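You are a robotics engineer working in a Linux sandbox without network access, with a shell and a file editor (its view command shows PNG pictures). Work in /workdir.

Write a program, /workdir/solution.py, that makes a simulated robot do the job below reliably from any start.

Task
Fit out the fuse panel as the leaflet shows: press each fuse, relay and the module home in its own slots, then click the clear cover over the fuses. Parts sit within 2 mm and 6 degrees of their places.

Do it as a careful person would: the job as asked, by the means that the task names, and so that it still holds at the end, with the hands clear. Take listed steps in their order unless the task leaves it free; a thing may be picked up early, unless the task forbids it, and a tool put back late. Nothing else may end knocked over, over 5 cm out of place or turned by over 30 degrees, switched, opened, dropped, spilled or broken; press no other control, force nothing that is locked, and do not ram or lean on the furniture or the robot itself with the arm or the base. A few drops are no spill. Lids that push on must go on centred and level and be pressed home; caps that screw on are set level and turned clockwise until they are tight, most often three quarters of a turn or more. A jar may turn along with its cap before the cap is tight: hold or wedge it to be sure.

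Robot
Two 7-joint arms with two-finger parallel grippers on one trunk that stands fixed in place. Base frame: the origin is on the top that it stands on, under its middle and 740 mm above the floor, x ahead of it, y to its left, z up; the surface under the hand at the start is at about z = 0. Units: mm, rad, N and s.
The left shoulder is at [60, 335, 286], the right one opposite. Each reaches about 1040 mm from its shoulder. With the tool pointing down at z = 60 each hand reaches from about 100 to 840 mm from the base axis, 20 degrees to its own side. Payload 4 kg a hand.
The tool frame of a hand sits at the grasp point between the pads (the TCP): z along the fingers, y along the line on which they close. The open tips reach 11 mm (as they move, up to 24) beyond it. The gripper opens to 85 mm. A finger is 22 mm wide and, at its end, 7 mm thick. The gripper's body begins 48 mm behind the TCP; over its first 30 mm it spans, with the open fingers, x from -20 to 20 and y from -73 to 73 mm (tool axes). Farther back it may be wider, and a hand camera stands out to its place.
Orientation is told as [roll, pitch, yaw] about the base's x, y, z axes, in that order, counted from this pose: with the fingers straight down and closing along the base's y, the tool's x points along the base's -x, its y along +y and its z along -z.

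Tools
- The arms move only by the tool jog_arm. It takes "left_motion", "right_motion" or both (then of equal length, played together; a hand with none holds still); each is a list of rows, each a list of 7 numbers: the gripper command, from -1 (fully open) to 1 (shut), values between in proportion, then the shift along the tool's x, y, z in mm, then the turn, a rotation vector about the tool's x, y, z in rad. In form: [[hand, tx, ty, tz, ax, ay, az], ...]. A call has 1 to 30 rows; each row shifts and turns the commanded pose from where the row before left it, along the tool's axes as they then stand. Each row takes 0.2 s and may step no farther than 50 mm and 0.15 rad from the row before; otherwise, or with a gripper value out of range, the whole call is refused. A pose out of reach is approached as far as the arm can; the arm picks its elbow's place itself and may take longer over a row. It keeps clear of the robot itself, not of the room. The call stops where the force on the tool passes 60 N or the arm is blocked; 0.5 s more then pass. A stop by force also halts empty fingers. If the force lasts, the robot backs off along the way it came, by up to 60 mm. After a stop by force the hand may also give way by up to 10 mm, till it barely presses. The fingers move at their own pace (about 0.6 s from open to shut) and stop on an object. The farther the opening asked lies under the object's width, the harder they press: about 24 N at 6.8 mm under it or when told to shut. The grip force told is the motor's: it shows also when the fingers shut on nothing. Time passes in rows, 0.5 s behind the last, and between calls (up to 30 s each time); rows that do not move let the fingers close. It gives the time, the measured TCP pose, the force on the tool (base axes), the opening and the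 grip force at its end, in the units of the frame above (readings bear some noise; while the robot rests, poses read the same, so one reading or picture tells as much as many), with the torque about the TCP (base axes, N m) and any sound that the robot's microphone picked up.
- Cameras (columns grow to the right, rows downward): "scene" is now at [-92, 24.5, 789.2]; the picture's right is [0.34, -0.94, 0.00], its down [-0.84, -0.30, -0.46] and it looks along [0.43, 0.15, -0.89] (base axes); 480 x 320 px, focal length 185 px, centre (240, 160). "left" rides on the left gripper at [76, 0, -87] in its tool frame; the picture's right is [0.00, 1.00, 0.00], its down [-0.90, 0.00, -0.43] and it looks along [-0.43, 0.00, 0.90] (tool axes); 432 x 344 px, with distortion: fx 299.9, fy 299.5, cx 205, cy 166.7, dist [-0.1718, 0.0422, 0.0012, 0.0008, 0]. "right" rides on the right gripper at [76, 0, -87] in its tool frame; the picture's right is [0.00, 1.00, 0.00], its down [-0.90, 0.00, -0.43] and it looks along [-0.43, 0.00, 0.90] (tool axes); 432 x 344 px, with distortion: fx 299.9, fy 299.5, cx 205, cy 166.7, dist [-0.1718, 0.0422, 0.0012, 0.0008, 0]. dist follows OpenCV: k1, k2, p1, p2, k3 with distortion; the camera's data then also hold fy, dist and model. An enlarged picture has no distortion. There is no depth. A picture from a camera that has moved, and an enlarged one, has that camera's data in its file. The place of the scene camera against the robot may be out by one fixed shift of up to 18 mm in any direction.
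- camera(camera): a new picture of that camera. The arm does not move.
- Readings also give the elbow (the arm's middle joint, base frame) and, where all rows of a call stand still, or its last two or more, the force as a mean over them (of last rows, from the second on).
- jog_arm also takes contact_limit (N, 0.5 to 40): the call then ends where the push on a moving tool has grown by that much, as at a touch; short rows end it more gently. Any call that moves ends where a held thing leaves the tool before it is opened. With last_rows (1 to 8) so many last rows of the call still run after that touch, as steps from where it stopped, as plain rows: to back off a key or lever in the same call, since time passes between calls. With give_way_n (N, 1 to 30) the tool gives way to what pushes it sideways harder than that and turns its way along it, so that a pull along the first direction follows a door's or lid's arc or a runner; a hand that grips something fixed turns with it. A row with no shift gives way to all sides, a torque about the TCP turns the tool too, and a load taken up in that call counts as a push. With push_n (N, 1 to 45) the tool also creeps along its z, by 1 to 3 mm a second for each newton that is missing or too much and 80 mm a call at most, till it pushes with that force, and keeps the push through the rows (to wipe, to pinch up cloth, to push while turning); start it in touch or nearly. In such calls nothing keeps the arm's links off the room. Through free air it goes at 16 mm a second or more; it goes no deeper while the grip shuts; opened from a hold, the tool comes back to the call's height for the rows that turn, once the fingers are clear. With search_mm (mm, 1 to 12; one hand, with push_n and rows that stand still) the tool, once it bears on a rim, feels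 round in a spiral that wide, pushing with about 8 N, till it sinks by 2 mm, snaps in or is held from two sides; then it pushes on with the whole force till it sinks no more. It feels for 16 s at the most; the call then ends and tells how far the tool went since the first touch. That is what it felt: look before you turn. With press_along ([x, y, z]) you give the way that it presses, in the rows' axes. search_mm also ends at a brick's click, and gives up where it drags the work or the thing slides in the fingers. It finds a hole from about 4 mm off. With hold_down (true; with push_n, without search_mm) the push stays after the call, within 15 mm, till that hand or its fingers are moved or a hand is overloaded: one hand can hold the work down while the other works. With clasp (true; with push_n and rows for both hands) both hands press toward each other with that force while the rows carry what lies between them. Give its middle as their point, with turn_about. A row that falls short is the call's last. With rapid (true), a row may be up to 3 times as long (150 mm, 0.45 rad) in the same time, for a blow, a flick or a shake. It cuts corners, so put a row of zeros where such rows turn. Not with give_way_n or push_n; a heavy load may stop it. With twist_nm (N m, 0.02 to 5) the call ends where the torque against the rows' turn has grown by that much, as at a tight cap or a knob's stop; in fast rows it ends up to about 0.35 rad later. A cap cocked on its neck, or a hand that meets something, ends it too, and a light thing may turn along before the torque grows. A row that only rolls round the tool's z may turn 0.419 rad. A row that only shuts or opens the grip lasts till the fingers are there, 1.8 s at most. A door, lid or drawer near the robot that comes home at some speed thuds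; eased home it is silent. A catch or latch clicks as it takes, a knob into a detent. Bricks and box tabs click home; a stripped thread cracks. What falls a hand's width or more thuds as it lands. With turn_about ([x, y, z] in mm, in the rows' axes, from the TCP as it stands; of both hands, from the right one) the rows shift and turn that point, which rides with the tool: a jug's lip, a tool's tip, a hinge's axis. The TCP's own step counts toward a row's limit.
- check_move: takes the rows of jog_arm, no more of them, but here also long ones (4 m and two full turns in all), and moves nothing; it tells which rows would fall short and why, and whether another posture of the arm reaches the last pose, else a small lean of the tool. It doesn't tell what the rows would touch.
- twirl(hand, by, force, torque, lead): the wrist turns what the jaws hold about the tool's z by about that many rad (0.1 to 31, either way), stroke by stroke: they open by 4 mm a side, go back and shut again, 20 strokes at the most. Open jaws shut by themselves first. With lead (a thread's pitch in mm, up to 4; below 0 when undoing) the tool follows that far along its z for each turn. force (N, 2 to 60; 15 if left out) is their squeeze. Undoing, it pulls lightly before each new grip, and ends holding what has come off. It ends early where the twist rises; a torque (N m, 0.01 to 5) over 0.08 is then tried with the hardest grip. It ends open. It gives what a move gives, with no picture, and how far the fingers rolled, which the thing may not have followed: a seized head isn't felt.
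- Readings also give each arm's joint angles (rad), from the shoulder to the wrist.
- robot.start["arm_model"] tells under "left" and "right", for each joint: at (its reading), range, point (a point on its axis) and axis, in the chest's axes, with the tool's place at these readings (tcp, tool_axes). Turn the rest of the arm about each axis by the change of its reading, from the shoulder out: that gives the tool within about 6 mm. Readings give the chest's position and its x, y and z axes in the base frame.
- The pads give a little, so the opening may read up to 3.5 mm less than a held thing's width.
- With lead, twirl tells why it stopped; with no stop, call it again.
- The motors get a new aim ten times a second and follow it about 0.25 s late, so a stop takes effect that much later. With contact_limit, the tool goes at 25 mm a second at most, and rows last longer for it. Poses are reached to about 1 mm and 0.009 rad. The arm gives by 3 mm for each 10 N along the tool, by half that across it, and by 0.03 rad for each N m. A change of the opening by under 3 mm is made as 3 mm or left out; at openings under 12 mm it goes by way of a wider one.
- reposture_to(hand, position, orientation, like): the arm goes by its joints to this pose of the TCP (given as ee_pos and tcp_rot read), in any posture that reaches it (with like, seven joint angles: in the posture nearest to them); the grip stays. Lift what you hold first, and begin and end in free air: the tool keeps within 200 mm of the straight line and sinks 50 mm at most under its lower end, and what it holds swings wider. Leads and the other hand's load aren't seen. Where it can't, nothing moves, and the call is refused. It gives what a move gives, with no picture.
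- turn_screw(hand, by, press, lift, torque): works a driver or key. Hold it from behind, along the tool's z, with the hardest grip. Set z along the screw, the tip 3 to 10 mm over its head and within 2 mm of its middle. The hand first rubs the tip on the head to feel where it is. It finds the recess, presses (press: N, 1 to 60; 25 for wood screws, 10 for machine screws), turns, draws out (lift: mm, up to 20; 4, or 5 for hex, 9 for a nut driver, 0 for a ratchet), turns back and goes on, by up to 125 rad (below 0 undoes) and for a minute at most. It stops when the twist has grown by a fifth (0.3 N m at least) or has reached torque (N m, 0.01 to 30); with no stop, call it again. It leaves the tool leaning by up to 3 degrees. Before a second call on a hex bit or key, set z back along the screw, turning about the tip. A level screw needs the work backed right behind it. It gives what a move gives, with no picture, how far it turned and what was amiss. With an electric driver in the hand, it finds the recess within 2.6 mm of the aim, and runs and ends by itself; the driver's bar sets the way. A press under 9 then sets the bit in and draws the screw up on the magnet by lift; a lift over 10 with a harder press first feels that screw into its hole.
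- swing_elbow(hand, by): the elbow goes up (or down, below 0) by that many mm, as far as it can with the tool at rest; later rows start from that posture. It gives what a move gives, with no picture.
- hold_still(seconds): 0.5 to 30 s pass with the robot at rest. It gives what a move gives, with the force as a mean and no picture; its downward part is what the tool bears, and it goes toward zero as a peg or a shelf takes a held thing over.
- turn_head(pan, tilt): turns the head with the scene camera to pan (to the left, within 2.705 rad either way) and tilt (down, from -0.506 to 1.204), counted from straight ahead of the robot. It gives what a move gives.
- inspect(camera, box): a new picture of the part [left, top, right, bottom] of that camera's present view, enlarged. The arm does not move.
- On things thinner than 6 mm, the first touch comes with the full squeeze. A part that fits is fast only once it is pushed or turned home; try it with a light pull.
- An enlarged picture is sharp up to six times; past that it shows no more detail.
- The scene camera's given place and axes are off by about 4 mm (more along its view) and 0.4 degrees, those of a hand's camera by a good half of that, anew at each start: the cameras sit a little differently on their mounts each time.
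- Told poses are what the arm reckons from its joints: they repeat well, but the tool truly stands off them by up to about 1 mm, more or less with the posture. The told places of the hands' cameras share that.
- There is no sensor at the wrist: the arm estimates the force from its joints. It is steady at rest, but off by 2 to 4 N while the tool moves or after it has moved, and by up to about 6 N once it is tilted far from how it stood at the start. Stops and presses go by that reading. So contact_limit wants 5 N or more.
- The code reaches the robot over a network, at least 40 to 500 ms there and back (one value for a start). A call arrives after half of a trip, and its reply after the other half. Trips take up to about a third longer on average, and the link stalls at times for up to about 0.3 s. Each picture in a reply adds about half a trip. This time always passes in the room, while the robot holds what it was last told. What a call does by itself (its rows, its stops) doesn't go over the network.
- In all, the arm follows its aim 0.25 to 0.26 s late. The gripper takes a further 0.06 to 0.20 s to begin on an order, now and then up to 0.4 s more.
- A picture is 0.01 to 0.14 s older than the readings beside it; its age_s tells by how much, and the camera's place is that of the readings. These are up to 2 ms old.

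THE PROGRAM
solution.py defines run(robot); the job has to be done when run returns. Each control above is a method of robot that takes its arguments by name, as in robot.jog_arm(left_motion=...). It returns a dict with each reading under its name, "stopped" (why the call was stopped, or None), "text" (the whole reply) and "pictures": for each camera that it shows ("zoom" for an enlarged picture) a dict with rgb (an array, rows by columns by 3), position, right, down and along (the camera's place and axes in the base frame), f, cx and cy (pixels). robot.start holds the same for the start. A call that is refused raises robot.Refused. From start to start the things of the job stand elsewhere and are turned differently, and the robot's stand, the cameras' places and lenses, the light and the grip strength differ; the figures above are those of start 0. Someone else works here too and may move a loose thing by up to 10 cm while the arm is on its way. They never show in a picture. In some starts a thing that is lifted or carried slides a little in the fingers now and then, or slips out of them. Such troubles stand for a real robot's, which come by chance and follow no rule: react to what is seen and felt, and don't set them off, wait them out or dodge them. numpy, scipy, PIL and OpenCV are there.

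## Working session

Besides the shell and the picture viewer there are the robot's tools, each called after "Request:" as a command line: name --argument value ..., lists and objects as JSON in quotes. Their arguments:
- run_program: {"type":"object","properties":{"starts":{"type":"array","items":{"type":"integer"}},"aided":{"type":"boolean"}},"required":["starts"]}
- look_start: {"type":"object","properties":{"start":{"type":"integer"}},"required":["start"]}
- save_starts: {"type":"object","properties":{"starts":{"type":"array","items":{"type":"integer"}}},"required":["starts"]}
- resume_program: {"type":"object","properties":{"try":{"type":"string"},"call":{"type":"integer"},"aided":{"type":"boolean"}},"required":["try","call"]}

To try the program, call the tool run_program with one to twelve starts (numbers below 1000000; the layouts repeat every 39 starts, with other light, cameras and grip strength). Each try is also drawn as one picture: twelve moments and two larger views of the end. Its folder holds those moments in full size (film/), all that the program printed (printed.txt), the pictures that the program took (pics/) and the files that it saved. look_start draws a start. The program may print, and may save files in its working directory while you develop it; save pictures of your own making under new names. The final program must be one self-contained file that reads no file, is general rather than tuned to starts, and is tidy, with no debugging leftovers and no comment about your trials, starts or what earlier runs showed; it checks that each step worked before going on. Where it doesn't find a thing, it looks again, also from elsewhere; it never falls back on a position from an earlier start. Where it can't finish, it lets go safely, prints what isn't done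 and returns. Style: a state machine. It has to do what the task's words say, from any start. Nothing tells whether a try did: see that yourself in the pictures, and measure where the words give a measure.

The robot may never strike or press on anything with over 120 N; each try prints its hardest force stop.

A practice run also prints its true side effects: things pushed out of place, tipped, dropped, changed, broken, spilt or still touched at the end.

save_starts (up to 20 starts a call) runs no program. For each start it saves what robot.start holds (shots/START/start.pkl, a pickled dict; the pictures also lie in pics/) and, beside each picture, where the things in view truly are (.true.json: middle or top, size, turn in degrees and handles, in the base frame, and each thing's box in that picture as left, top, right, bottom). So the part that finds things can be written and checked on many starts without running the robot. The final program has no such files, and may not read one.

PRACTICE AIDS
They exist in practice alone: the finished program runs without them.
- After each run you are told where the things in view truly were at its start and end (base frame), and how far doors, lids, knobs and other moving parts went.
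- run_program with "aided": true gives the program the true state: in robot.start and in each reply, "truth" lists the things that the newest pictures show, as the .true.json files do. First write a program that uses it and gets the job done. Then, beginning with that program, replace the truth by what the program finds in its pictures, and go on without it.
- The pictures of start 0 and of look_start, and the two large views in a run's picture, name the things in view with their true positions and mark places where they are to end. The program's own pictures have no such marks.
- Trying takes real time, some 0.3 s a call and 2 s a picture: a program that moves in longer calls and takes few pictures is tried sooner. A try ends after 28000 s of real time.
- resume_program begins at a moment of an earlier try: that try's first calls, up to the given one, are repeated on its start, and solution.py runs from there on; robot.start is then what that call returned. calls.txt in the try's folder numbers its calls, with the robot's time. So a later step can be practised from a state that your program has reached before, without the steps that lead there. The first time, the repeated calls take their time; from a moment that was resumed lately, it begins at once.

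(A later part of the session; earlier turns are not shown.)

```bash
cd /workdir; ls; wc -l src/*.py; cat build.sh; cat dev_main.py
```

```text
__pycache__
build.sh
core.py
dev.py
dev_main.py
dev_skill.py
devlog.py
e1.py
e2.py
e3.py
ed.py
fake.py
geo.py
hues.py
lg.sh
mont.py
mounts.pkl
pics
runs
sb.sh
sbs.sh
sheet.py
shots
solution.py
src
start0
stats.py
t1.py
t2.py
t3.py
t4.py
t5.py
t6.py
t7.py
tr.py
v
vis.py
   86 src/10_math.py
  113 src/20_shape.py
  181 src/30_fit.py
  190 src/40_models.py
  247 src/50_hand.py
  109 src/60_bench.py
  111 src/65_spot.py
  121 src/70_grasp.py
  244 src/80_job.py
  271 src/85_pick.py
  136 src/90_plug.py
 1809 total
#!/bin/bash
cd /workdir; cat src/*.py > core.py
import sys,os; sys.path.insert(0,'/workdir')
import core,devlog
def run(robot): core.run(devlog.Wrap(robot))
```

```bash
cd /workdir; cat src/10_math.py src/20_shape.py src/30_fit.py
```

```text
"""Fits out the fuse panel.

The parts lie on their sides. One hand picks a part up from above and offers it to the other, which takes it by its
top, plugs it in and presses it home. Every pose comes from fitting a solid model of the thing to picture edges.
Poses are 4 x 4 matrices; lengths are in mm, angles in rad.
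"""
import collections
import copy
import functools
import itertools
import re

import cv2
import numpy as np
from scipy.spatial.transform import Rotation

PI = np.pi
X, Y, Z = np.eye(3)


# ---------------------------------------------------------------------------------------------------------- poses

def pose(place=(0, 0, 0), axes=None):
    matrix = np.eye(4)
    matrix[:3, 3] = place
    if axes is not None:
        matrix[:3, :3] = axes
    return matrix


def shift(x=0.0, y=0.0, z=0.0):
    return pose((x, y, z))


def turn(axis, angle):
    return pose(axes=Rotation.from_rotvec(np.asarray(axis, float) * angle).as_matrix())


def frame(place, x_axis, z_axis):
    """The pose with this z axis whose x axis comes nearest to the given one."""
    z_axis = unit(z_axis)
    y_axis = unit(np.cross(z_axis, x_axis))
    return pose(place, np.column_stack([np.cross(y_axis, z_axis), y_axis, z_axis]))


def pointing_down(place, heading):
    """The pose of a tool that points down, with its x axis (the camera's side) toward the heading."""
    return frame(place, toward(heading), -Z)


def toward(heading):
    return np.array([np.cos(heading), np.sin(heading), 0.0])


def heading_of(vector):
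    return np.arctan2(vector[1], vector[0])


def inverse(matrix):
    return pose(-matrix[:3, :3].T @ matrix[:3, 3], matrix[:3, :3].T)


def apply(matrix, points):
    return np.asarray(points, float) @ matrix[:3, :3].T + matrix[:3, 3]


def rotvec(axes):
    return Rotation.from_matrix(axes[:3, :3]).as_rotvec()


def length(vectors):
    return np.linalg.norm(vectors, axis=-1)


def unit(vectors):
    vectors = np.asarray(vectors, float)
    return vectors / np.maximum(length(vectors), 1e-9)[..., None]


def wrap(angle):
    return (angle + PI) % (2 * PI) - PI


def apart(a, b, point=(0, 0, 0)):
    """How far a point of a body lies apart in two poses, and the angle between them."""
    return length(apply(a, point) - apply(b, point)), length(rotvec(a[:3, :3].T @ b[:3, :3]))


# --------------------------------------------------------------------------------------------------- solid models

class Shape:
    """Convex solids and flat marks, with sample points along all their edges. `rolling` tells how freely a round
    thing may be turned about its z axis."""

    def __init__(self, spacing, rolling=0.0):
        self.spacing, self.rolling = spacing, rolling
        self.samples = np.zeros((0, 16))
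        self.planes = np.zeros((0, 4))
        self.first_plane = []
        self.corners = np.zeros((0, 3))

    def edge(self, a, b, normal_a, normal_b, radius=0.0, smooth=False, weight=1.0, key=False):
        span = length(b - a)
        count = max(1, int((span - 2 * radius) / self.spacing + 0.51))
        along = radius + (np.arange(count) + 0.5) / count * (span - 2 * radius)
        weight *= min(1.0, span / self.spacing)
        rest = np.r_[(b - a) / span, normal_a, normal_b, radius, smooth, weight, key]
        rows = np.column_stack([a + along[:, None] * (b - a) / span, np.tile(rest, (count, 1))])
        self.samples = np.vstack([self.samples, rows])

    def solid(self, low, high, smooth=False, **style):
        """The hull of two matching rings of corners; a smooth one shows its side edges only as an outline."""
        low, high = np.asarray(low, float), np.asarray(high, float)
        middle = (low.mean(0) + high.mean(0)) / 2
        lid = np.cross(low[1] - low[0], low[2] - low[1])
        normals = unit(np.vstack([np.cross(np.roll(low, -1, 0) - low, high - low), lid, lid]))
        anchors = np.vstack([low, low[0], high[0]])
        normals *= np.sign(((anchors - middle) * normals).sum(1))[:, None]
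        self.first_plane.append(len(self.planes))
        self.planes = np.vstack([self.planes, np.column_stack([normals, (anchors * normals).sum(1)])])
        if style.get("weight", 1) > 0:
            self.corners = np.vstack([self.corners, low, high])
        for i in range(len(low)):
            j = (i + 1) % len(low)
            self.edge(low[i], low[j], normals[i], normals[-2], **style)
            self.edge(high[i], high[j], normals[i], normals[-1], **style)
            self.edge(low[j], high[j], normals[i], normals[j], smooth=smooth, **style)
        return self

    def box(self, size_x, size_y, bottom, top, x=0.0, y=0.0, **style):
        return self.solid(rectangle(size_x, size_y, bottom, x, y), rectangle(size_x, size_y, top, x, y), **style)

    def cone(self, low_radius, high_radius, bottom, top, x=0.0, y=0.0, **style):
        angles = np.arange(28) * 2 * PI / 28
        ring = np.column_stack([np.cos(angles), np.sin(angles), 0 * angles])
        return self.solid(ring * low_radius + (x, y, bottom), ring * high_radius + (x, y, top), smooth=True, **style)

    def blade(self, x, y, across, width, reach, thickness, bevel):
        """A flat contact that points down from z = 0 and is wide along `across`."""
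        half = width / 2
        outline = [(-half, 0), (-half, bevel - reach), (bevel - half, -reach),
                   (half - bevel, -reach), (half, bevel - reach), (half, 0)]
        ring = np.array([(x, y, 0) + across * side + Z * depth for side, depth in outline])
        offset = np.cross(across, Z) * thickness / 2
        return self.solid(ring - offset, ring + offset, key=True)

    def mark(self, size_x, size_y, z, x=0.0, y=0.0, **style):
        ring = rectangle(size_x, size_y, z, x, y)
        for i in range(4):
            self.edge(ring[i - 1], ring[i], Z, Z, **style)
        return self

    @property
    def middle(self):
        return (self.corners.min(0) + self.corners.max(0)) / 2

    def hides(self, points, eye, margin=0.0):
        """Which points are hidden from the eye by the solids, grown by the margin."""
        slope = unit(eye - points) @ self.planes[:, :3].T
        slope[np.abs(slope) < 1e-9] = 1e-9
        reach = (self.planes[:, 3] + margin - 0.02 - points @ self.planes[:, :3].T) / slope
        enter = np.maximum.reduceat(np.where(slope < 0, reach, 0), self.first_plane, axis=1)
        leave = np.minimum.reduceat(np.where(slope > 0, reach, 1e6), self.first_plane, axis=1)
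        return (np.minimum(leave, length(eye - points)[:, None]) - np.maximum(enter, 0) > 0.01).any(1)

    def clearance(self, points):
        """About how far each point lies outside the solids (below 0: inside)."""
        heights = points @ self.planes[:, :3].T - self.planes[:, 3]
        return np.maximum.reduceat(heights, self.first_plane, axis=1).min(1)

    def seen_from(self, eye):
        """Points, directions, weights and key flags of the edge samples that show from the eye."""
        rows = self.samples[(self.samples[:, 14] > 0)]
        sight = eye - rows[:, :3]
        faces = ((sight * rows[:, 6:9]).sum(1) > 0).astype(int) + ((sight * rows[:, 9:12]).sum(1) > 0)
        keep = (faces == 1) | ((faces == 2) & (rows[:, 13] == 0))
        keep[keep] = ~self.hides(rows[keep, :3], eye)
        rows, sight, outline = rows[keep], sight[keep], faces[keep] == 1
        outward = rows[:, 6:9] + rows[:, 9:12]
        bend = (rows[:, 6:9] * rows[:, 9:12]).sum(1, keepdims=True)
        sideways = unit(np.cross(rows[:, 3:6], sight))
        sideways *= np.sign((sideways * outward).sum(1))[:, None]
        bulge = np.where(outline[:, None], sideways, unit(outward)) - outward / (1 + bend)
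        crease = np.where(outline | (bend[:, 0] > 0.999), 1.0, 0.35)
        return rows[:, :3] + rows[:, 12:13] * bulge, rows[:, 3:6], rows[:, 14] * crease, rows[:, 15] > 0


def clearance(shape, where, others):
    """About the least distance from a shape to any of the others, given as pairs of shape and pose."""
    least = 1e3
    for other, there in others:
        across = inverse(there) @ where
        least = min(least, other.clearance(apply(across, shape.samples[:, :3])).min(),
                    shape.clearance(apply(inverse(across), other.samples[:, :3])).min())
    return least


def rectangle(size_x, size_y, z, x=0.0, y=0.0):
    return np.array([(x + i * size_x / 2, y + j * size_y / 2, z) for i, j in ((-1, -1), (1, -1), (1, 1), (-1, 1))])


# --------------------------------------------------------------------------------------- fitting models to pictures

class View:
    """An undistorted picture with its camera's pose and the things known to stand in front of it."""

    def __init__(self, picture, camera, blockers=()):
        self.rgb = np.ascontiguousarray(picture["rgb"])
        self.focal = picture["f"]
        self.centre = np.array([picture["cx"], picture["cy"]]) - 0.5
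        self.camera = camera
        self.blockers = list(blockers)
        self.size = np.array(self.rgb.shape[1::-1])
        red, green, blue = np.moveaxis(np.log(self.rgb.astype(np.float32) + 18), 2, 0)
        self.tones = np.dstack([(red + green + blue) / 3, 1.2 * (red - green), 1.2 * (blue - (red + green) / 2)])
        self.blurs = {}

    @property
    def eye(self):
        return self.camera[:3, 3]

    def moved(self, by, blockers=()):
        """The same view told in another frame, with further blockers given in that frame."""
        view = copy.copy(self)
        view.camera = by @ self.camera
        view.blockers = [(shape, by @ where) for shape, where in self.blockers] + list(blockers)
        return view

    def blurred(self, sigma):
        if sigma not in self.blurs:
            self.blurs[sigma] = cv2.GaussianBlur(self.tones, (0, 0), sigma)
        return self.blurs[sigma]

    def project(self, points):
        local = (np.asarray(points, float) - self.eye) @ self.camera[:3, :3]
        return self.centre + self.focal * local[..., :2] / np.maximum(local[..., 2:], 1)

    def pixel_size(self, points):
        return (points - self.eye) @ self.camera[:3, 2] / self.focal

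    def on_level(self, pixels, height):
        """Where the rays through these pixels meet a horizontal plane."""
        slopes = (np.asarray(pixels, float) - self.centre) / self.focal
        rays = np.concatenate([slopes, np.ones_like(slopes[..., :1])], -1) @ self.camera[:3, :3].T
        return self.eye + rays * (height - self.eye[2]) / np.minimum(rays[..., 2:], -1e-3)

    def shows(self, points, border=3):
        pixels = self.project(points)
        clear = ((pixels > border) & (pixels < self.size - 1 - border)).all(1)
        for shape, where in self.blockers:
            back = inverse(where)
            clear &= ~shape.hides(apply(back, points), apply(back, self.eye), 0.8)
        return clear

    def edges_of(self, shape, where):
        """Points, pixels, pixel normals, weights and key flags of a model's visible edge samples."""
        points, along, weights, keys = shape.seen_from(apply(inverse(where), self.eye))
        points = apply(where, points)
        clear = self.shows(points)
        points, along = points[clear], along[clear] @ where[:3, :3].T
        pixels = self.project(points)
        run = self.project(points + 0.1 * along) - pixels
        weights = weights[clear] * np.minimum(1, length(run) * 10 * self.pixel_size(points))
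        return points, pixels, unit(run[:, ::-1] * (1, -1)), weights, keys[clear]

    def find_edges(self, pixels, normals, reach):
        """For each sample the offset along its normal to the likeliest edge within reach, and its strength (0 to 1)."""
        sigma = 1.2 if reach < 9 else 2.0
        steps = np.arange(-int(reach) - 3, int(reach) + 4)
        across = pixels[:, None] + steps[:, None] * normals[:, None]
        along = normals[:, None, ::-1] * (1, -1)
        lanes = [cv2.remap(self.blurred(sigma), (across + along * side).astype(np.float32), None, cv2.INTER_LINEAR,
                           borderMode=cv2.BORDER_REPLICATE) for side in (-2, 0, 2)]
        profile = sum(lanes) / 3
        slope = length(profile[:, 2:] - profile[:, :-2])
        skew = length(lanes[2] - lanes[0])[:, 2:-2] / 2
        before, peak, after = slope[:, :-2], slope[:, 1:-1], slope[:, 2:]
        height = np.maximum(peak - 0.7 * skew, 0) * sigma / 1.2
        strength = height ** 2 / (height ** 2 + 0.035 ** 2) * ((peak >= before) & (peak > after))
        merit = strength * (height + 1e-6) ** 0.25 * np.exp(-0.5 * (steps[2:-2] / (0.6 * reach)) ** 2)
        best = np.arange(len(pixels)), merit.argmax(1)
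        curve = np.maximum(2 * peak[best] - before[best] - after[best], 1e-6)
        return steps[2:-2][best[1]] + np.clip((after[best] - before[best]) / (2 * curve), -0.5, 0.5), strength[best]


class Fit:
    """A fitted pose, with the share of its edges that the pictures bear out: of all, of the contacts' and of those
    that run across the picture."""

    def __init__(self, shape, views, where):
        self.pose = where
        rows = [np.zeros((4, 0))]
        for view in views:
            points, pixels, normals, weight, key = view.edges_of(shape, where)
            if len(points):
                slack = max(1.0, 0.22 / view.pixel_size(points).mean())
                offsets, strengths = view.find_edges(pixels, normals, 2 * slack)
                hits = strengths * np.exp(-0.5 * (offsets / slack) ** 2)
                rows.append([hits, weight, weight * key, weight * (np.abs(normals[:, 1]) > 0.8)])
        hits, *weights = np.hstack(rows)
        self.score, self.key_score, self.cross_score = weights @ hits / (np.sum(weights, 1) + (3, 1, 1))
        self.merit = self.score + 0.5 * self.key_score


def refine(shape, views, guess, spread, reach=2.0, prior=None):
    """Pulls a model onto the edges within `reach` mm. `spread` tells how far it may stray from the prior pose:
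    three shifts and three turns, along the axes of the views' frame."""
    prior = guess if prior is None else prior
    leeway = np.diag(np.asarray(spread, float) ** 2)
    leeway[3:, 3:] += shape.rolling ** 2 * np.outer(guess[:3, 2], guess[:3, 2])
    where, stiffness = guess, np.linalg.inv(leeway)
    for span in (reach, reach, reach / 2, reach / 4, 0.0):
        matches = []
        for view in views:
            points, pixels, normals, weights, _ = view.edges_of(shape, where)
            if len(points) < 4:
                continue
            size = view.pixel_size(points).mean()
            pixel_span = max(span / size, 0.35 / size, 2.5)
            offsets, strengths = view.find_edges(pixels, normals, pixel_span)
            targets = pixels + offsets[:, None] * normals
            planes = np.column_stack([normals, -((targets - view.centre) * normals).sum(1) / view.focal])
            weights = weights * strengths * min(1, 40 / weights.sum()) / max(0.1, 0.5 * size) ** 2
            matches.append((apply(inverse(where), points), unit(planes) @ view.camera[:3, :3].T,
                            np.tile(view.eye, (len(points), 1)), weights, np.full(len(points), pixel_span * size)))
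        if not matches:
            break
        local, planes, eyes, weights, spans = (np.concatenate(column) for column in zip(*matches))
        for tightness in (0.6, 0.4, 0.3):
            points, pivot = apply(where, local), apply(where, shape.middle)
            misses = ((points - eyes) * planes).sum(1)
            trust = weights / (1 + (misses / (tightness * spans)) ** 2) ** 2
            slopes = np.hstack([planes, np.cross(points - pivot, planes)])
            strayed = np.r_[pivot - apply(prior, shape.middle), rotvec(where[:3, :3] @ prior[:3, :3].T)]
            step = -np.linalg.solve(slopes.T * trust @ slopes + stiffness,
                                    slopes.T @ (trust * misses) + stiffness @ strayed)
            where = pose(pivot + step[:3]) @ turn(step[3:], 1) @ pose(-pivot) @ where
    return Fit(shape, views, where)


def edge_maps(view, shrink, border):
    """Edge strength in eight directions, on a smaller copy of the picture with an empty border."""
    small = cv2.resize(view.blurred(1.2), None, fx=shrink, fy=shrink, interpolation=cv2.INTER_AREA)
    by_x, by_y = (cv2.Sobel(small, cv2.CV_32F, i, 1 - i) / 8 for i in (1, 0))
    xx, xy, yy = (by_x * by_x).sum(2), (by_x * by_y).sum(2), (by_y * by_y).sum(2)
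    maps = []
    for angle in np.arange(8) * PI / 8:
        across = np.maximum(xx * np.cos(angle) ** 2 + xy * np.sin(2 * angle) + yy * np.sin(angle) ** 2, 0)
        height = np.maximum(np.sqrt(across) - 1.3 * np.sqrt(np.maximum(xx + yy - across, 0)), 0)
        strength = cv2.GaussianBlur((height / (height + 0.035)).astype(np.float32), (0, 0), 0.9)
        maps.append(np.pad(strength, border))
    return np.array(maps)


def search(shape, views, guesses, radius, spread, slide=Z, keep=6):
    """Slides each guessed pose by up to `radius` across the plane normal to `slide`, and refines the best ones."""
    view, grain = views[0], length(np.ptp(shape.corners, axis=0)) / 70
    size = view.pixel_size(apply(guesses[0], shape.middle))
    shrink = min(1.0, size / grain)
    border = int(radius * shrink / size) + 2
    maps = edge_maps(view, shrink, border)
    moves = np.array([move for move in itertools.product(range(1 - border, border), repeat=2)
                      if np.hypot(*move) < border])
    ranked = []
    for guess in guesses:
        _, pixels, normals, weights, _ = view.edges_of(shape, guess)
        if weights.sum() < 8:
            continue
        cells = np.round((pixels + 0.5) * shrink - 0.5).astype(int) + border
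        sectors = np.round(np.arctan2(normals[:, 1], normals[:, 0]) * 8 / PI).astype(int) % 8
        index = (sectors * maps.shape[1] + cells[:, 1]) * maps.shape[2] + cells[:, 0]
        scores = weights @ maps.take(index[:, None] + moves @ (1, maps.shape[2]), mode="clip") / weights.sum()
        middle = apply(guess, shape.middle)
        ray = view.camera[:3, :3] @ np.r_[(view.project(middle) + moves[scores.argmax()] / shrink - view.centre)
                                          / view.focal, 1]
        landed = view.eye + ray * ((middle - view.eye) @ slide) / (ray @ slide)
        ranked.append((scores.max(), pose(landed - middle) @ guess))
    ranked.sort(key=lambda entry: -entry[0])
    fits = [refine(shape, views, guess, spread, 3 * grain) for _, guess in ranked[:keep]]
    return sorted(fits, key=lambda fit: -fit.merit) or [Fit(shape, [], guesses[0])]
```

```bash
cd /workdir; cat src/40_models.py src/50_hand.py
```

```text
# ------------------------------------------------------------------------------------------- the things of the job
# A part's frame lies in the middle of its seating face, z up, x and y along the panel's axes when it is plugged in.

RELAY_BLADES = ((0, 8.4, X), (0, -8.4, X), (-8.4, 0, X), (8, 0, Y))
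FLASHER_BLADES = ((-2, 7.5, X), (-2, -7.5, X), (7, 0, Y))
FUSE_BLADES = ((0, 4.65, Y), (0, -4.65, Y))
MODULE_PLUGS = ((10, 20), (-14, 11))
PANEL_TOP, BLOCK_TOP, BLOCK_PLACE = 22.0, 29.0, (-29, 45)


class Kind:
    """What is known of one sort of part: its model, its body's size, how far its contacts reach, the turns about its
    axis in which it may lie, how much of its body the picking and the plugging hand cover, and how far from home its
    seat begins to resist."""

    def __init__(self, shape, size, reach, rolls, pick_cover, plug_cover, stall):
        self.shape, self.size, self.reach, self.rolls = shape, np.array(size, float), reach, rolls
        self.pick_cover, self.plug_cover, self.stall = pick_cover, plug_cover, stall
        self.height = self.size[2]
        self.centre = np.array([0, 0, self.height / 2])
        self.flips = [turn(Z, angle) for angle in ((0, PI) if len(rolls) == 1 else (0,))]
        self.radius = length(shape.corners - self.centre).max()


def with_blades(shape, blades, *measures):
    for x, y, across in blades:
        shape.blade(x, y, across, *measures)
    return shape


def fuse_shape():
    shape = Shape(0.9).box(4.4, 18.3, 0, 10.2, radius=0.4).box(5.4, 19.1, 10.2, 12.3, radius=0.4)
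    return with_blades(shape, FUSE_BLADES, 5.2, 6.5, 0.65, 1.1)


def relay_shape():
    return with_blades(Shape(1.6).box(28, 28, 0, 26, radius=0.8), RELAY_BLADES, 6.3, 11, 0.8, 1.15)


def flasher_shape():
    shape = Shape(1.6, rolling=0.2).cone(15.3, 15.3, 0, 3).cone(15, 15, 3, 32).cone(15, 13, 32, 34)
    return with_blades(shape, FLASHER_BLADES, 6.3, 11, 0.8, 1.15)


def module_shape():
    shape = Shape(2.5).box(24, 58, 0, 44, radius=1.5)
    for y, width in MODULE_PLUGS:
        shape.box(10, width, -11, 0, y=y, radius=0.5, key=True)
    return shape


def cover_shape():
    return Shape(3.0).box(55.6, 87.6, 0, 23).box(8, 48, 23, 35, radius=1.0, key=True)


FUSE = Kind(fuse_shape(), (4.4, 18.3, 12.3), 6.5, [0], 5.5, 5.5, 4.7)
RELAY = Kind(relay_shape(), (28, 28, 26), 11, np.arange(4) * PI / 2, 10.5, 13, 5.5)
FLASHER = Kind(flasher_shape(), (30, 30, 34), 11, np.arange(12) * PI / 6, 14, 17, 5.5)
MODULE = Kind(module_shape(), (24, 58, 44), 11, [0, PI], 20, 20, 5.5)
COVER = Kind(cover_shape(), (55.6, 87.6, 35), 0, [0], 0, 10, 4.0)
RIB_SIZE = np.array([8.0, 48.0, 12.0])

Step = collections.namedtuple("Step", "name kind colour seat")

# The leaflet's steps in their order, with the seats in the panel's frame.
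LEAFLET = (
    Step("red fuse (LAMP 10)", FUSE, "red", (-14, 72, BLOCK_TOP)),
    Step("orange fuse (DIAL 5)", FUSE, "orange", (-14, 45, BLOCK_TOP)),
    Step("green fuse (MAIN 30)", FUSE, "green", (-14, 18, BLOCK_TOP)),
    Step("yellow fuse (FAN 20)", FUSE, "yellow", (-40, 72, BLOCK_TOP)),
    Step("blue fuse (IGN 15)", FUSE, "blue", (-40, 45, BLOCK_TOP)),
    Step("purple fuse (TAIL 3)", FUSE, "purple", (-40, 18, BLOCK_TOP)),
    Step("black relay (START)", RELAY, "grey", (33, 72, PANEL_TOP)),
    Step("blue relay (BEAM)", RELAY, "blue", (33, 26, PANEL_TOP)),
    Step("black relay (HORN)", RELAY, "grey", (33, -20, PANEL_TOP)),
    Step("ignition module", MODULE, "orange", (-25, -56, PANEL_TOP)),
    Step("flasher relay", FLASHER, "grey", (33, -70, PANEL_TOP)),
    Step("fuse cover", COVER, "grey", (*BLOCK_PLACE, PANEL_TOP)),
)


def panel_shape():
    """The panel with the mouths of its slots; its frame lies on the bench under its middle, x toward the relays."""
    shape = Shape(2.0).box(120, 192, 4, PANEL_TOP).box(50, 82, PANEL_TOP, BLOCK_TOP, *BLOCK_PLACE)
    shape.samples[shape.samples[:, 2] < PANEL_TOP - 0.1, 14] = 0
    shape.box(127, 226, 0, 4, radius=1.0, weight=0.1)
    for _, kind, _, (x, y, z) in LEAFLET:
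        blades = {FUSE: FUSE_BLADES, RELAY: RELAY_BLADES, FLASHER: FLASHER_BLADES}.get(kind, ())
        wide, narrow = (8.0, 3.6) if kind is FUSE else (8.85, 3.3)
        for blade_x, blade_y, across in blades:
            size = (wide, narrow) if across is X else (narrow, wide)
            shape.mark(*size, z, x + blade_x, y + blade_y, key=True)
        for plug_y, width in MODULE_PLUGS if kind is MODULE else ():
            shape.mark(13.1, width + 2.3, z, x, y + plug_y, key=True)
    return shape


def fixture_shape():
    """The panel, its bolts and the three wooden holders beside it."""
    shape = Shape(3.0).box(120, 192, 4, PANEL_TOP).box(50, 82, PANEL_TOP, BLOCK_TOP, *BLOCK_PLACE).box(127, 226, 0, 4)
    for x, y in itertools.product((-51, 51), (-104.5, 104.5)):
        shape.box(10, 10, 4, 9, x, y)
    return shape.box(108, 108, 0, 14, -10, -200).box(52, 88, 0, 14, 103, -190).box(116, 96, 0, 14, -6, 195)


def surroundings_shape():
    """The room to keep out of, in the panel's frame: the wire spool, the gearbox station and the window."""
    shape = Shape(12.0).cone(75, 75, 0, 125, 335, 420).box(32, 84, 0, 116, 168, -490).box(50, 110, 0, 25, 168, -490)
    for radius, x, y in ((24, 38, -390), (20, 83, -455), (27, -7, -460)):
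        shape.cone(radius, radius, 0, 20, x, y)
    shape.spacing = 2000.0
    return shape.box(300, 520, 0, 25, 90, -775).box(220, 460, 0, 270, 350, -680).box(100, 2400, 0, 900, 480)


def stand_shape():
    """The bench with the feet of the head's post and of the two arms."""
    shape = Shape(2000.0).box(3000, 3000, -50, 0)
    shape.spacing = 10.0
    return shape.cone(52, 52, 0, 400).cone(48, 48, 0, 400, 60, 330).cone(48, 48, 0, 400, 60, -330)


def leaflet_shape():
    """The leaning sheet; its frame lies in the middle of its foot, x toward its back."""
    return Shape(8.0).solid(rectangle(200, 420, 0, x=100), rectangle(4, 420, 265, x=137))


PANEL, FIXTURE, SURROUNDINGS = panel_shape(), fixture_shape(), surroundings_shape()
STAND, SHEET = stand_shape(), leaflet_shape()


# ------------------------------------------------------------------------------------------------------ the gripper

PAD_HALF, PAD_ROUND = 11.0, 5.2
CAMERA_MOUNT = frame((76, 0, -87), Y, (-0.4302, 0, 0.9027))


def tip_depth(opening):
    """How far the fingertips reach beyond the TCP."""
    return np.sqrt(58.1 ** 2 - (opening / 2 - 5.2) ** 2) - 33.5


def fingertip(opening, lean, onto=16):
    """The tool's pose in a frame that lies under its lowest point, z down, when it leans about its closing line. The
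    frame moves from the pads' middle toward their lower corner by `onto` mm for each rad of lean."""
    foot = np.clip(-onto * lean, -PAD_HALF, PAD_HALF)
    overhang = (PAD_HALF - abs(foot)) * abs(np.sin(lean))
    return shift(z=-overhang) @ turn(Y, lean) @ shift(-foot, 0, -tip_depth(opening))


def add_hand(shape, opening):
    """Adds the pads' backings, the knuckles, the gripper's body, the camera and the wrist."""
    tip = tip_depth(opening)
    shape.spacing = 4.0
    for side in (-1, 1):
        shape.box(15, 7.5, tip - 37.5, tip - 6, y=side * (opening / 2 + 10.4), weight=0)
        shape.box(39, 28, tip - 62, tip - 35, y=side * (opening / 2 + 17), weight=0)
    shape.spacing = 12.0
    shape.box(40, 132, -85, -48, weight=0).box(76, 76, -150, -78, weight=0).box(88, 88, -330, -150, weight=0)
    return shape


@functools.lru_cache(maxsize=64)
def pad_shape(opening):
    """The hand as a camera sees it: only the pads have edges to be fitted."""
    tip, shape = tip_depth(opening), Shape(1.2)
    arc = [(PAD_HALF + PAD_ROUND * (np.cos(a) - 1), tip + PAD_ROUND * (np.sin(a) - 1))
           for a in np.linspace(0, PI / 2, 7)]
    outline = [(PAD_HALF, tip - 37.45)] + arc + [(-x, z) for x, z in arc[::-1]] + [(-PAD_HALF, tip - 37.45)]
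    for side, layer in itertools.product((-1, 1), ((0.1, 1.6), (1.6, 6.7))):
        shape.solid(*([(x, side * (opening / 2 + depth), z) for x, z in outline] for depth in layer), smooth=True)
    heel = shape.samples[:, 2] < tip - 37.4
    shape.samples[heel, 13] = 0
    shape.samples[heel & (shape.samples[:, 0] < PAD_HALF - 0.1), 14] = 0
    return add_hand(shape, opening)


@functools.lru_cache(maxsize=64)
def hand_shape(opening, trim=0.0):
    """The room that the hand takes up, with its fingertips shorter by `trim`."""
    tip, shape = tip_depth(opening), Shape(2.0)
    for side in (-1, 1):
        shape.box(2 * PAD_HALF, 6.7, tip - 37.45, tip - trim, y=side * (opening / 2 + 3.35))
    return add_hand(shape, opening)


@functools.lru_cache(maxsize=64)
def whole_hand_shape(opening, trim=0.0):
    return copy.deepcopy(hand_shape(opening, trim)).box(66, 50, -128, -72, x=68)


# --------------------------------------------------------------------------------------------------------- one hand

WRIST_LENGTH, ARM_LENGTH = 309.5, 722.0
JOINT_STIFFNESS = np.array([1.2e6] * 4 + [3e5] * 3)


class Setback(Exception):
    """A step did not work; the state machine decides how to go on."""


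class Hand:
    """One arm with its gripper and camera."""

    def __init__(self, robot, readings, name):
        self.robot, self.readings, self.name = robot, readings, name
        self.side = 1 if name == "left" else -1
        self.shoulder = np.array([60.0, 335.0 * self.side, 286.0])
        self.lens = robot.start["pictures"][name]
        self.mount = CAMERA_MOUNT
        self.asked_opening = 85.0
        self.sighted = None
        self.heard = []
        self.rest = pointing_down(self.shoulder + (250, 230 * self.side, 60), 0.7 * self.side)

    @property
    def pose(self):
        """The tool's pose. A picture's camera data tell it more exactly than the readings do."""
        if self.sighted is not None:
            return self.sighted
        axes = Rotation.from_euler("xyz", self.readings[self.name + "_tcp_rot"]).as_matrix()
        return pose(self.readings[self.name + "_ee_pos"], axes * (-1, 1, -1))

    @property
    def joints(self):
        return np.array(self.readings[self.name + "_joint angles"])

    @property
    def opening(self):
        return self.readings[self.name + "_grip_width"]

    @property
    def force(self):
        return np.array(self.readings[self.name + "_ft_force"], float)

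    @property
    def shape(self):
        return hand_shape(round(self.opening, 1))

    @property
    def looks(self):
        return pad_shape(round(self.opening, 1))

    @property
    def is_holding(self):
        return self.asked_opening == 0 and self.opening > 2.5

    @property
    def snapped(self):
        return self.heard[-1:] in (["snap"], ["click"])

    @property
    def give(self):
        """How far, and which way, the tool yields to each newton that pushes it up."""
        model, bent, joints = self.robot.start["arm_model"][self.name], np.eye(4), []
        for angle, at, point, axis in zip(self.joints, model["at"], np.array(model["point"]), model["axis"]):
            joints.append((apply(bent, point), bent[:3, :3] @ axis))
            bent = bent @ pose(point) @ turn(axis, angle - at) @ pose(-point)
        levers = np.array([np.cross(axis, apply(bent, model["tcp"]) - point) for point, axis in joints])
        return levers.T @ (levers[:, 2] / JOINT_STIFFNESS) + 0.16 * (Z + self.pose[2, 2] * self.pose[:3, 2])

    def motion(self, rows):
        grip = 1 - 2 * self.asked_opening / 85
        return {self.name + "_motion": [[grip] + [float(value) for value in row] for row in rows]}

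    def jog(self, rows, **options):
        """Plays the rows and tells why they were stopped, if they were."""
        for first in range(0, len(rows), 30):
            reply = self.robot.jog_arm(**self.motion(rows[first:first + 30]), **options)
            self.readings.update(reply)
            self.sighted = None
            self.heard += re.findall(r"snap|click|pop", "".join(re.findall(r"heard:.*", reply["text"])))
            if reply["stopped"]:
                return reply["stopped"]
        return None

    def grip(self, opening):
        self.asked_opening = float(np.clip(opening, 0, 85))
        self.jog([np.zeros(6)])

    def move(self, *goals, pace=45.0, **options):
        """Goes through the poses on straight lines, `pace` mm a row at most."""
        return self.jog(rows_through(subdivided([self.pose, *goals], pace)), **options)

    def set_down(self):
        """Lowers what the hand holds till it touches, and lets go."""
        self.move(shift(z=-self.pose[2, 3]) @ self.pose, pace=2.5, contact_limit=6)
        self.grip(self.opening + 12)
        self.move(self.pose @ shift(z=-45), pace=10)

    def press(self, home, stall, forces):
        """Pushes the tool down to `home` against a resistance that begins `stall` mm above it, with one force after
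        the other till something snaps, and eases off. The arm's give is made up for, so that the push is straight."""
        give, aim = self.give, self.pose
        path = [shift(z=stall) @ home, pose(Z * stall - give * 12) @ home]
        for force in forces:
            path.append(pose(-give * force) @ home)
            stopped = self.jog(rows_through(subdivided([aim, *path], 3.0)))
            if stopped:
                raise Setback(f"the push was stopped ({stopped})")
            aim, path = path[-1], []
            log("push", force, vec(inverse(home) @ self.pose)[:3] * (1, 1, -1), self.force, self.heard)
            if self.snapped:
                break
        self.jog(rows_through([aim, self.pose]))

    def bearings(self, tool):
        """A pose told as the wrist's distance and heading from the shoulder, the TCP's height, the turn of the
        wrist and the lean of the tool. Paths that are straight in these keep the joints within their ranges."""
        wrist = apply(tool, -WRIST_LENGTH * Z) - self.shoulder
        lean = unit(np.cross(-Z, tool[:3, 2])) * np.arccos(np.clip(-tool[2, 2], -1, 1))
        roll = wrap(heading_of((turn(lean, -1) @ tool)[:3, 0]) - heading_of(wrist))
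        return np.r_[length(wrist[:2]), heading_of(wrist), tool[2, 3], roll, lean]

    def pose_at(self, bearings):
        distance, heading, height, roll = bearings[:4]
        tool = turn(bearings[4:], 1) @ pointing_down((0, 0, 0), heading + roll)
        place = self.shoulder + distance * toward(heading) + WRIST_LENGTH * tool[:3, 2]
        return pose((place[0], place[1], height)) @ tool

    def route(self, goal, height):
        """The poses of a way that rises to the height, swings round the shoulder and comes down to the goal."""
        start, end = self.bearings(self.pose), self.bearings(goal)
        wound = -self.side * self.joints[6]
        start[3] = wound + wrap(start[3] - wound)
        if abs(end[3] - start[3]) > PI and abs(end[3]) > 3.0:
            end[3] = start[3] + wrap(end[3] - start[3])
        for bearings in (start, end):
            bearings[2] = max(bearings[2], height)
            rise = apply(self.pose_at(bearings), -WRIST_LENGTH * Z)[2] - self.shoulder[2]
            bearings[0] = min(bearings[0], np.sqrt(ARM_LENGTH ** 2 - rise ** 2))
        count = 1 + int(length((end - start) * (0.01, 4, 0, 1.5, 2, 2, 2)))
        return [self.pose_at(start + (end - start) * k / count) for k in range(count + 1)] + [goal]

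    def travel(self, route):
        goal = route[-1]
        stopped = self.move(*route)
        if not stopped and not self.is_at(goal):
            stopped = self.move(goal)
        if stopped or not self.is_at(goal):
            raise Setback(f"the {self.name} hand did not get where it was sent ({stopped})")

    def untwist(self):
        """Brings the arm back to its usual posture, elbow up and wrist bent down, while the tool stays where it is."""
        if self.joints[5] < 0 or np.abs(wrap(self.joints[[2, 4]])).max() > 1.2:
            log("untwist", self.name, self.joints)
            start = self.robot.start[self.name + "_joint angles"]
            like = [float(angle) for angle in (self.joints[0], start[1], 0, start[3], 0, start[5], 0)]
            self.readings.update(self.robot.reposture_to(
                hand=self.name, position=list(self.readings[self.name + "_ee_pos"]),
                orientation=list(self.readings[self.name + "_tcp_rot"]), like=like))
            self.sighted = None
            log("untwisted", self.joints)

    def is_at(self, goal):
        distance, angle = apart(self.pose, goal)
        return distance < 4 and angle < 0.04

    def spans(self, tool, margin=0.0):
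        """Whether the arm's length suits a pose."""
        return 250 + margin < length(apply(tool, -WRIST_LENGTH * Z) - self.shoulder) < ARM_LENGTH - margin

    def strain(self, tool):
        """How near a pose takes the arm to being stretched out or folded up (0 to 1)."""
        return abs(length(apply(tool, -WRIST_LENGTH * Z) - self.shoulder) - 470) / 250

    def reaches(self, route):
        """Whether the arm can go through these poses."""
        try:
            rows = rows_through([self.pose, *route])
            return "fall short" not in self.robot.check_move(**self.motion(rows))["text"]
        except self.robot.Refused:
            return False

    def picture(self, point, radius):
        """An enlarged picture of a ball round a point that is given in the tool's frame."""
        local = apply(inverse(self.mount), point)
        slope = local[:2] / max(local[2], 1)
        spread = min(slope @ slope, 2.0)
        bend = self.lens.get("dist", (0, 0))
        middle = (self.lens["cx"], self.lens["cy"]) + self.lens["f"] * slope * (
            1 + bend[0] * spread + bend[1] * spread ** 2)
        picture = enlarged(self.robot, self.name, middle, self.lens["f"] * radius / max(local[2], 1))
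        self.sighted = told_camera(picture) @ inverse(CAMERA_MOUNT)
        return picture

    def look(self, point, radius, blockers=()):
        """A view of a ball round a point, in the base frame."""
        picture = self.picture(apply(inverse(self.pose), point), radius)
        return View(picture, self.pose @ self.mount, [(self.looks, self.pose), *blockers])

    def look_in_hand(self, point, radius):
        """The same in the tool's frame."""
        return View(self.picture(point, radius), self.mount, [(self.looks, np.eye(4))])

    def calibrate(self):
        """Finds how the camera really sits on the gripper from pictures of the finger pads."""
        count = 0
        for opening in (60, 45, 85):
            self.grip(opening)
            view = View(self.picture((6, 0, 4), opening / 2 + 10), self.mount)
            guesses = [pose(self.mount[:3, 2] * depth) for depth in (-6, -3, 0, 3, 6)]
            fit = search(self.looks, [view], guesses, 2 if count else 8,
                         (4, 4, 4, 0.001, 0.001, 0.003), slide=self.mount[:3, 2])[0]
            if fit.score > 0.55:
                count += 1
                self.mount = turn(rotvec(fit.pose), -1 / count) @ pose(-fit.pose[:3, 3] / count) @ self.mount
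        return count > 1


def told_camera(picture):
    return frame(picture["position"], picture["right"], picture["along"])


def enlarged(robot, camera, middle, half_height):
    size = np.array(robot.start["pictures"][camera]["rgb"].shape[1::-1])
    half = size / size[1] * np.clip(half_height, size[1] / 12, size[1] / 2)
    middle = np.clip(middle, half, size - half)
    box = [int(round(edge)) for edge in np.r_[middle - half, middle + half]]
    return robot.inspect(camera=camera, box=box)["pictures"]["zoom"]


def subdivided(poses, pace):
    """The poses with enough others between them that each step makes a row."""
    steps = [poses[0]]
    for end in poses[1:]:
        start = steps[-1]
        twist, way = rotvec(start[:3, :3].T @ end[:3, :3]), end[:3, 3] - start[:3, 3]
        count = int(np.ceil(max(length(way) / pace, length(twist) / 0.145) - 1e-4))
        steps += [pose(way * k / count) @ start @ turn(twist, k / count) for k in range(1, count + 1)]
    return steps if len(steps) > 1 else steps * 2


def rows_through(poses):
    steps = [inverse(start) @ end for start, end in zip(poses, poses[1:])]
    return [np.r_[step[:3, 3], rotvec(step)] for step in steps]
```

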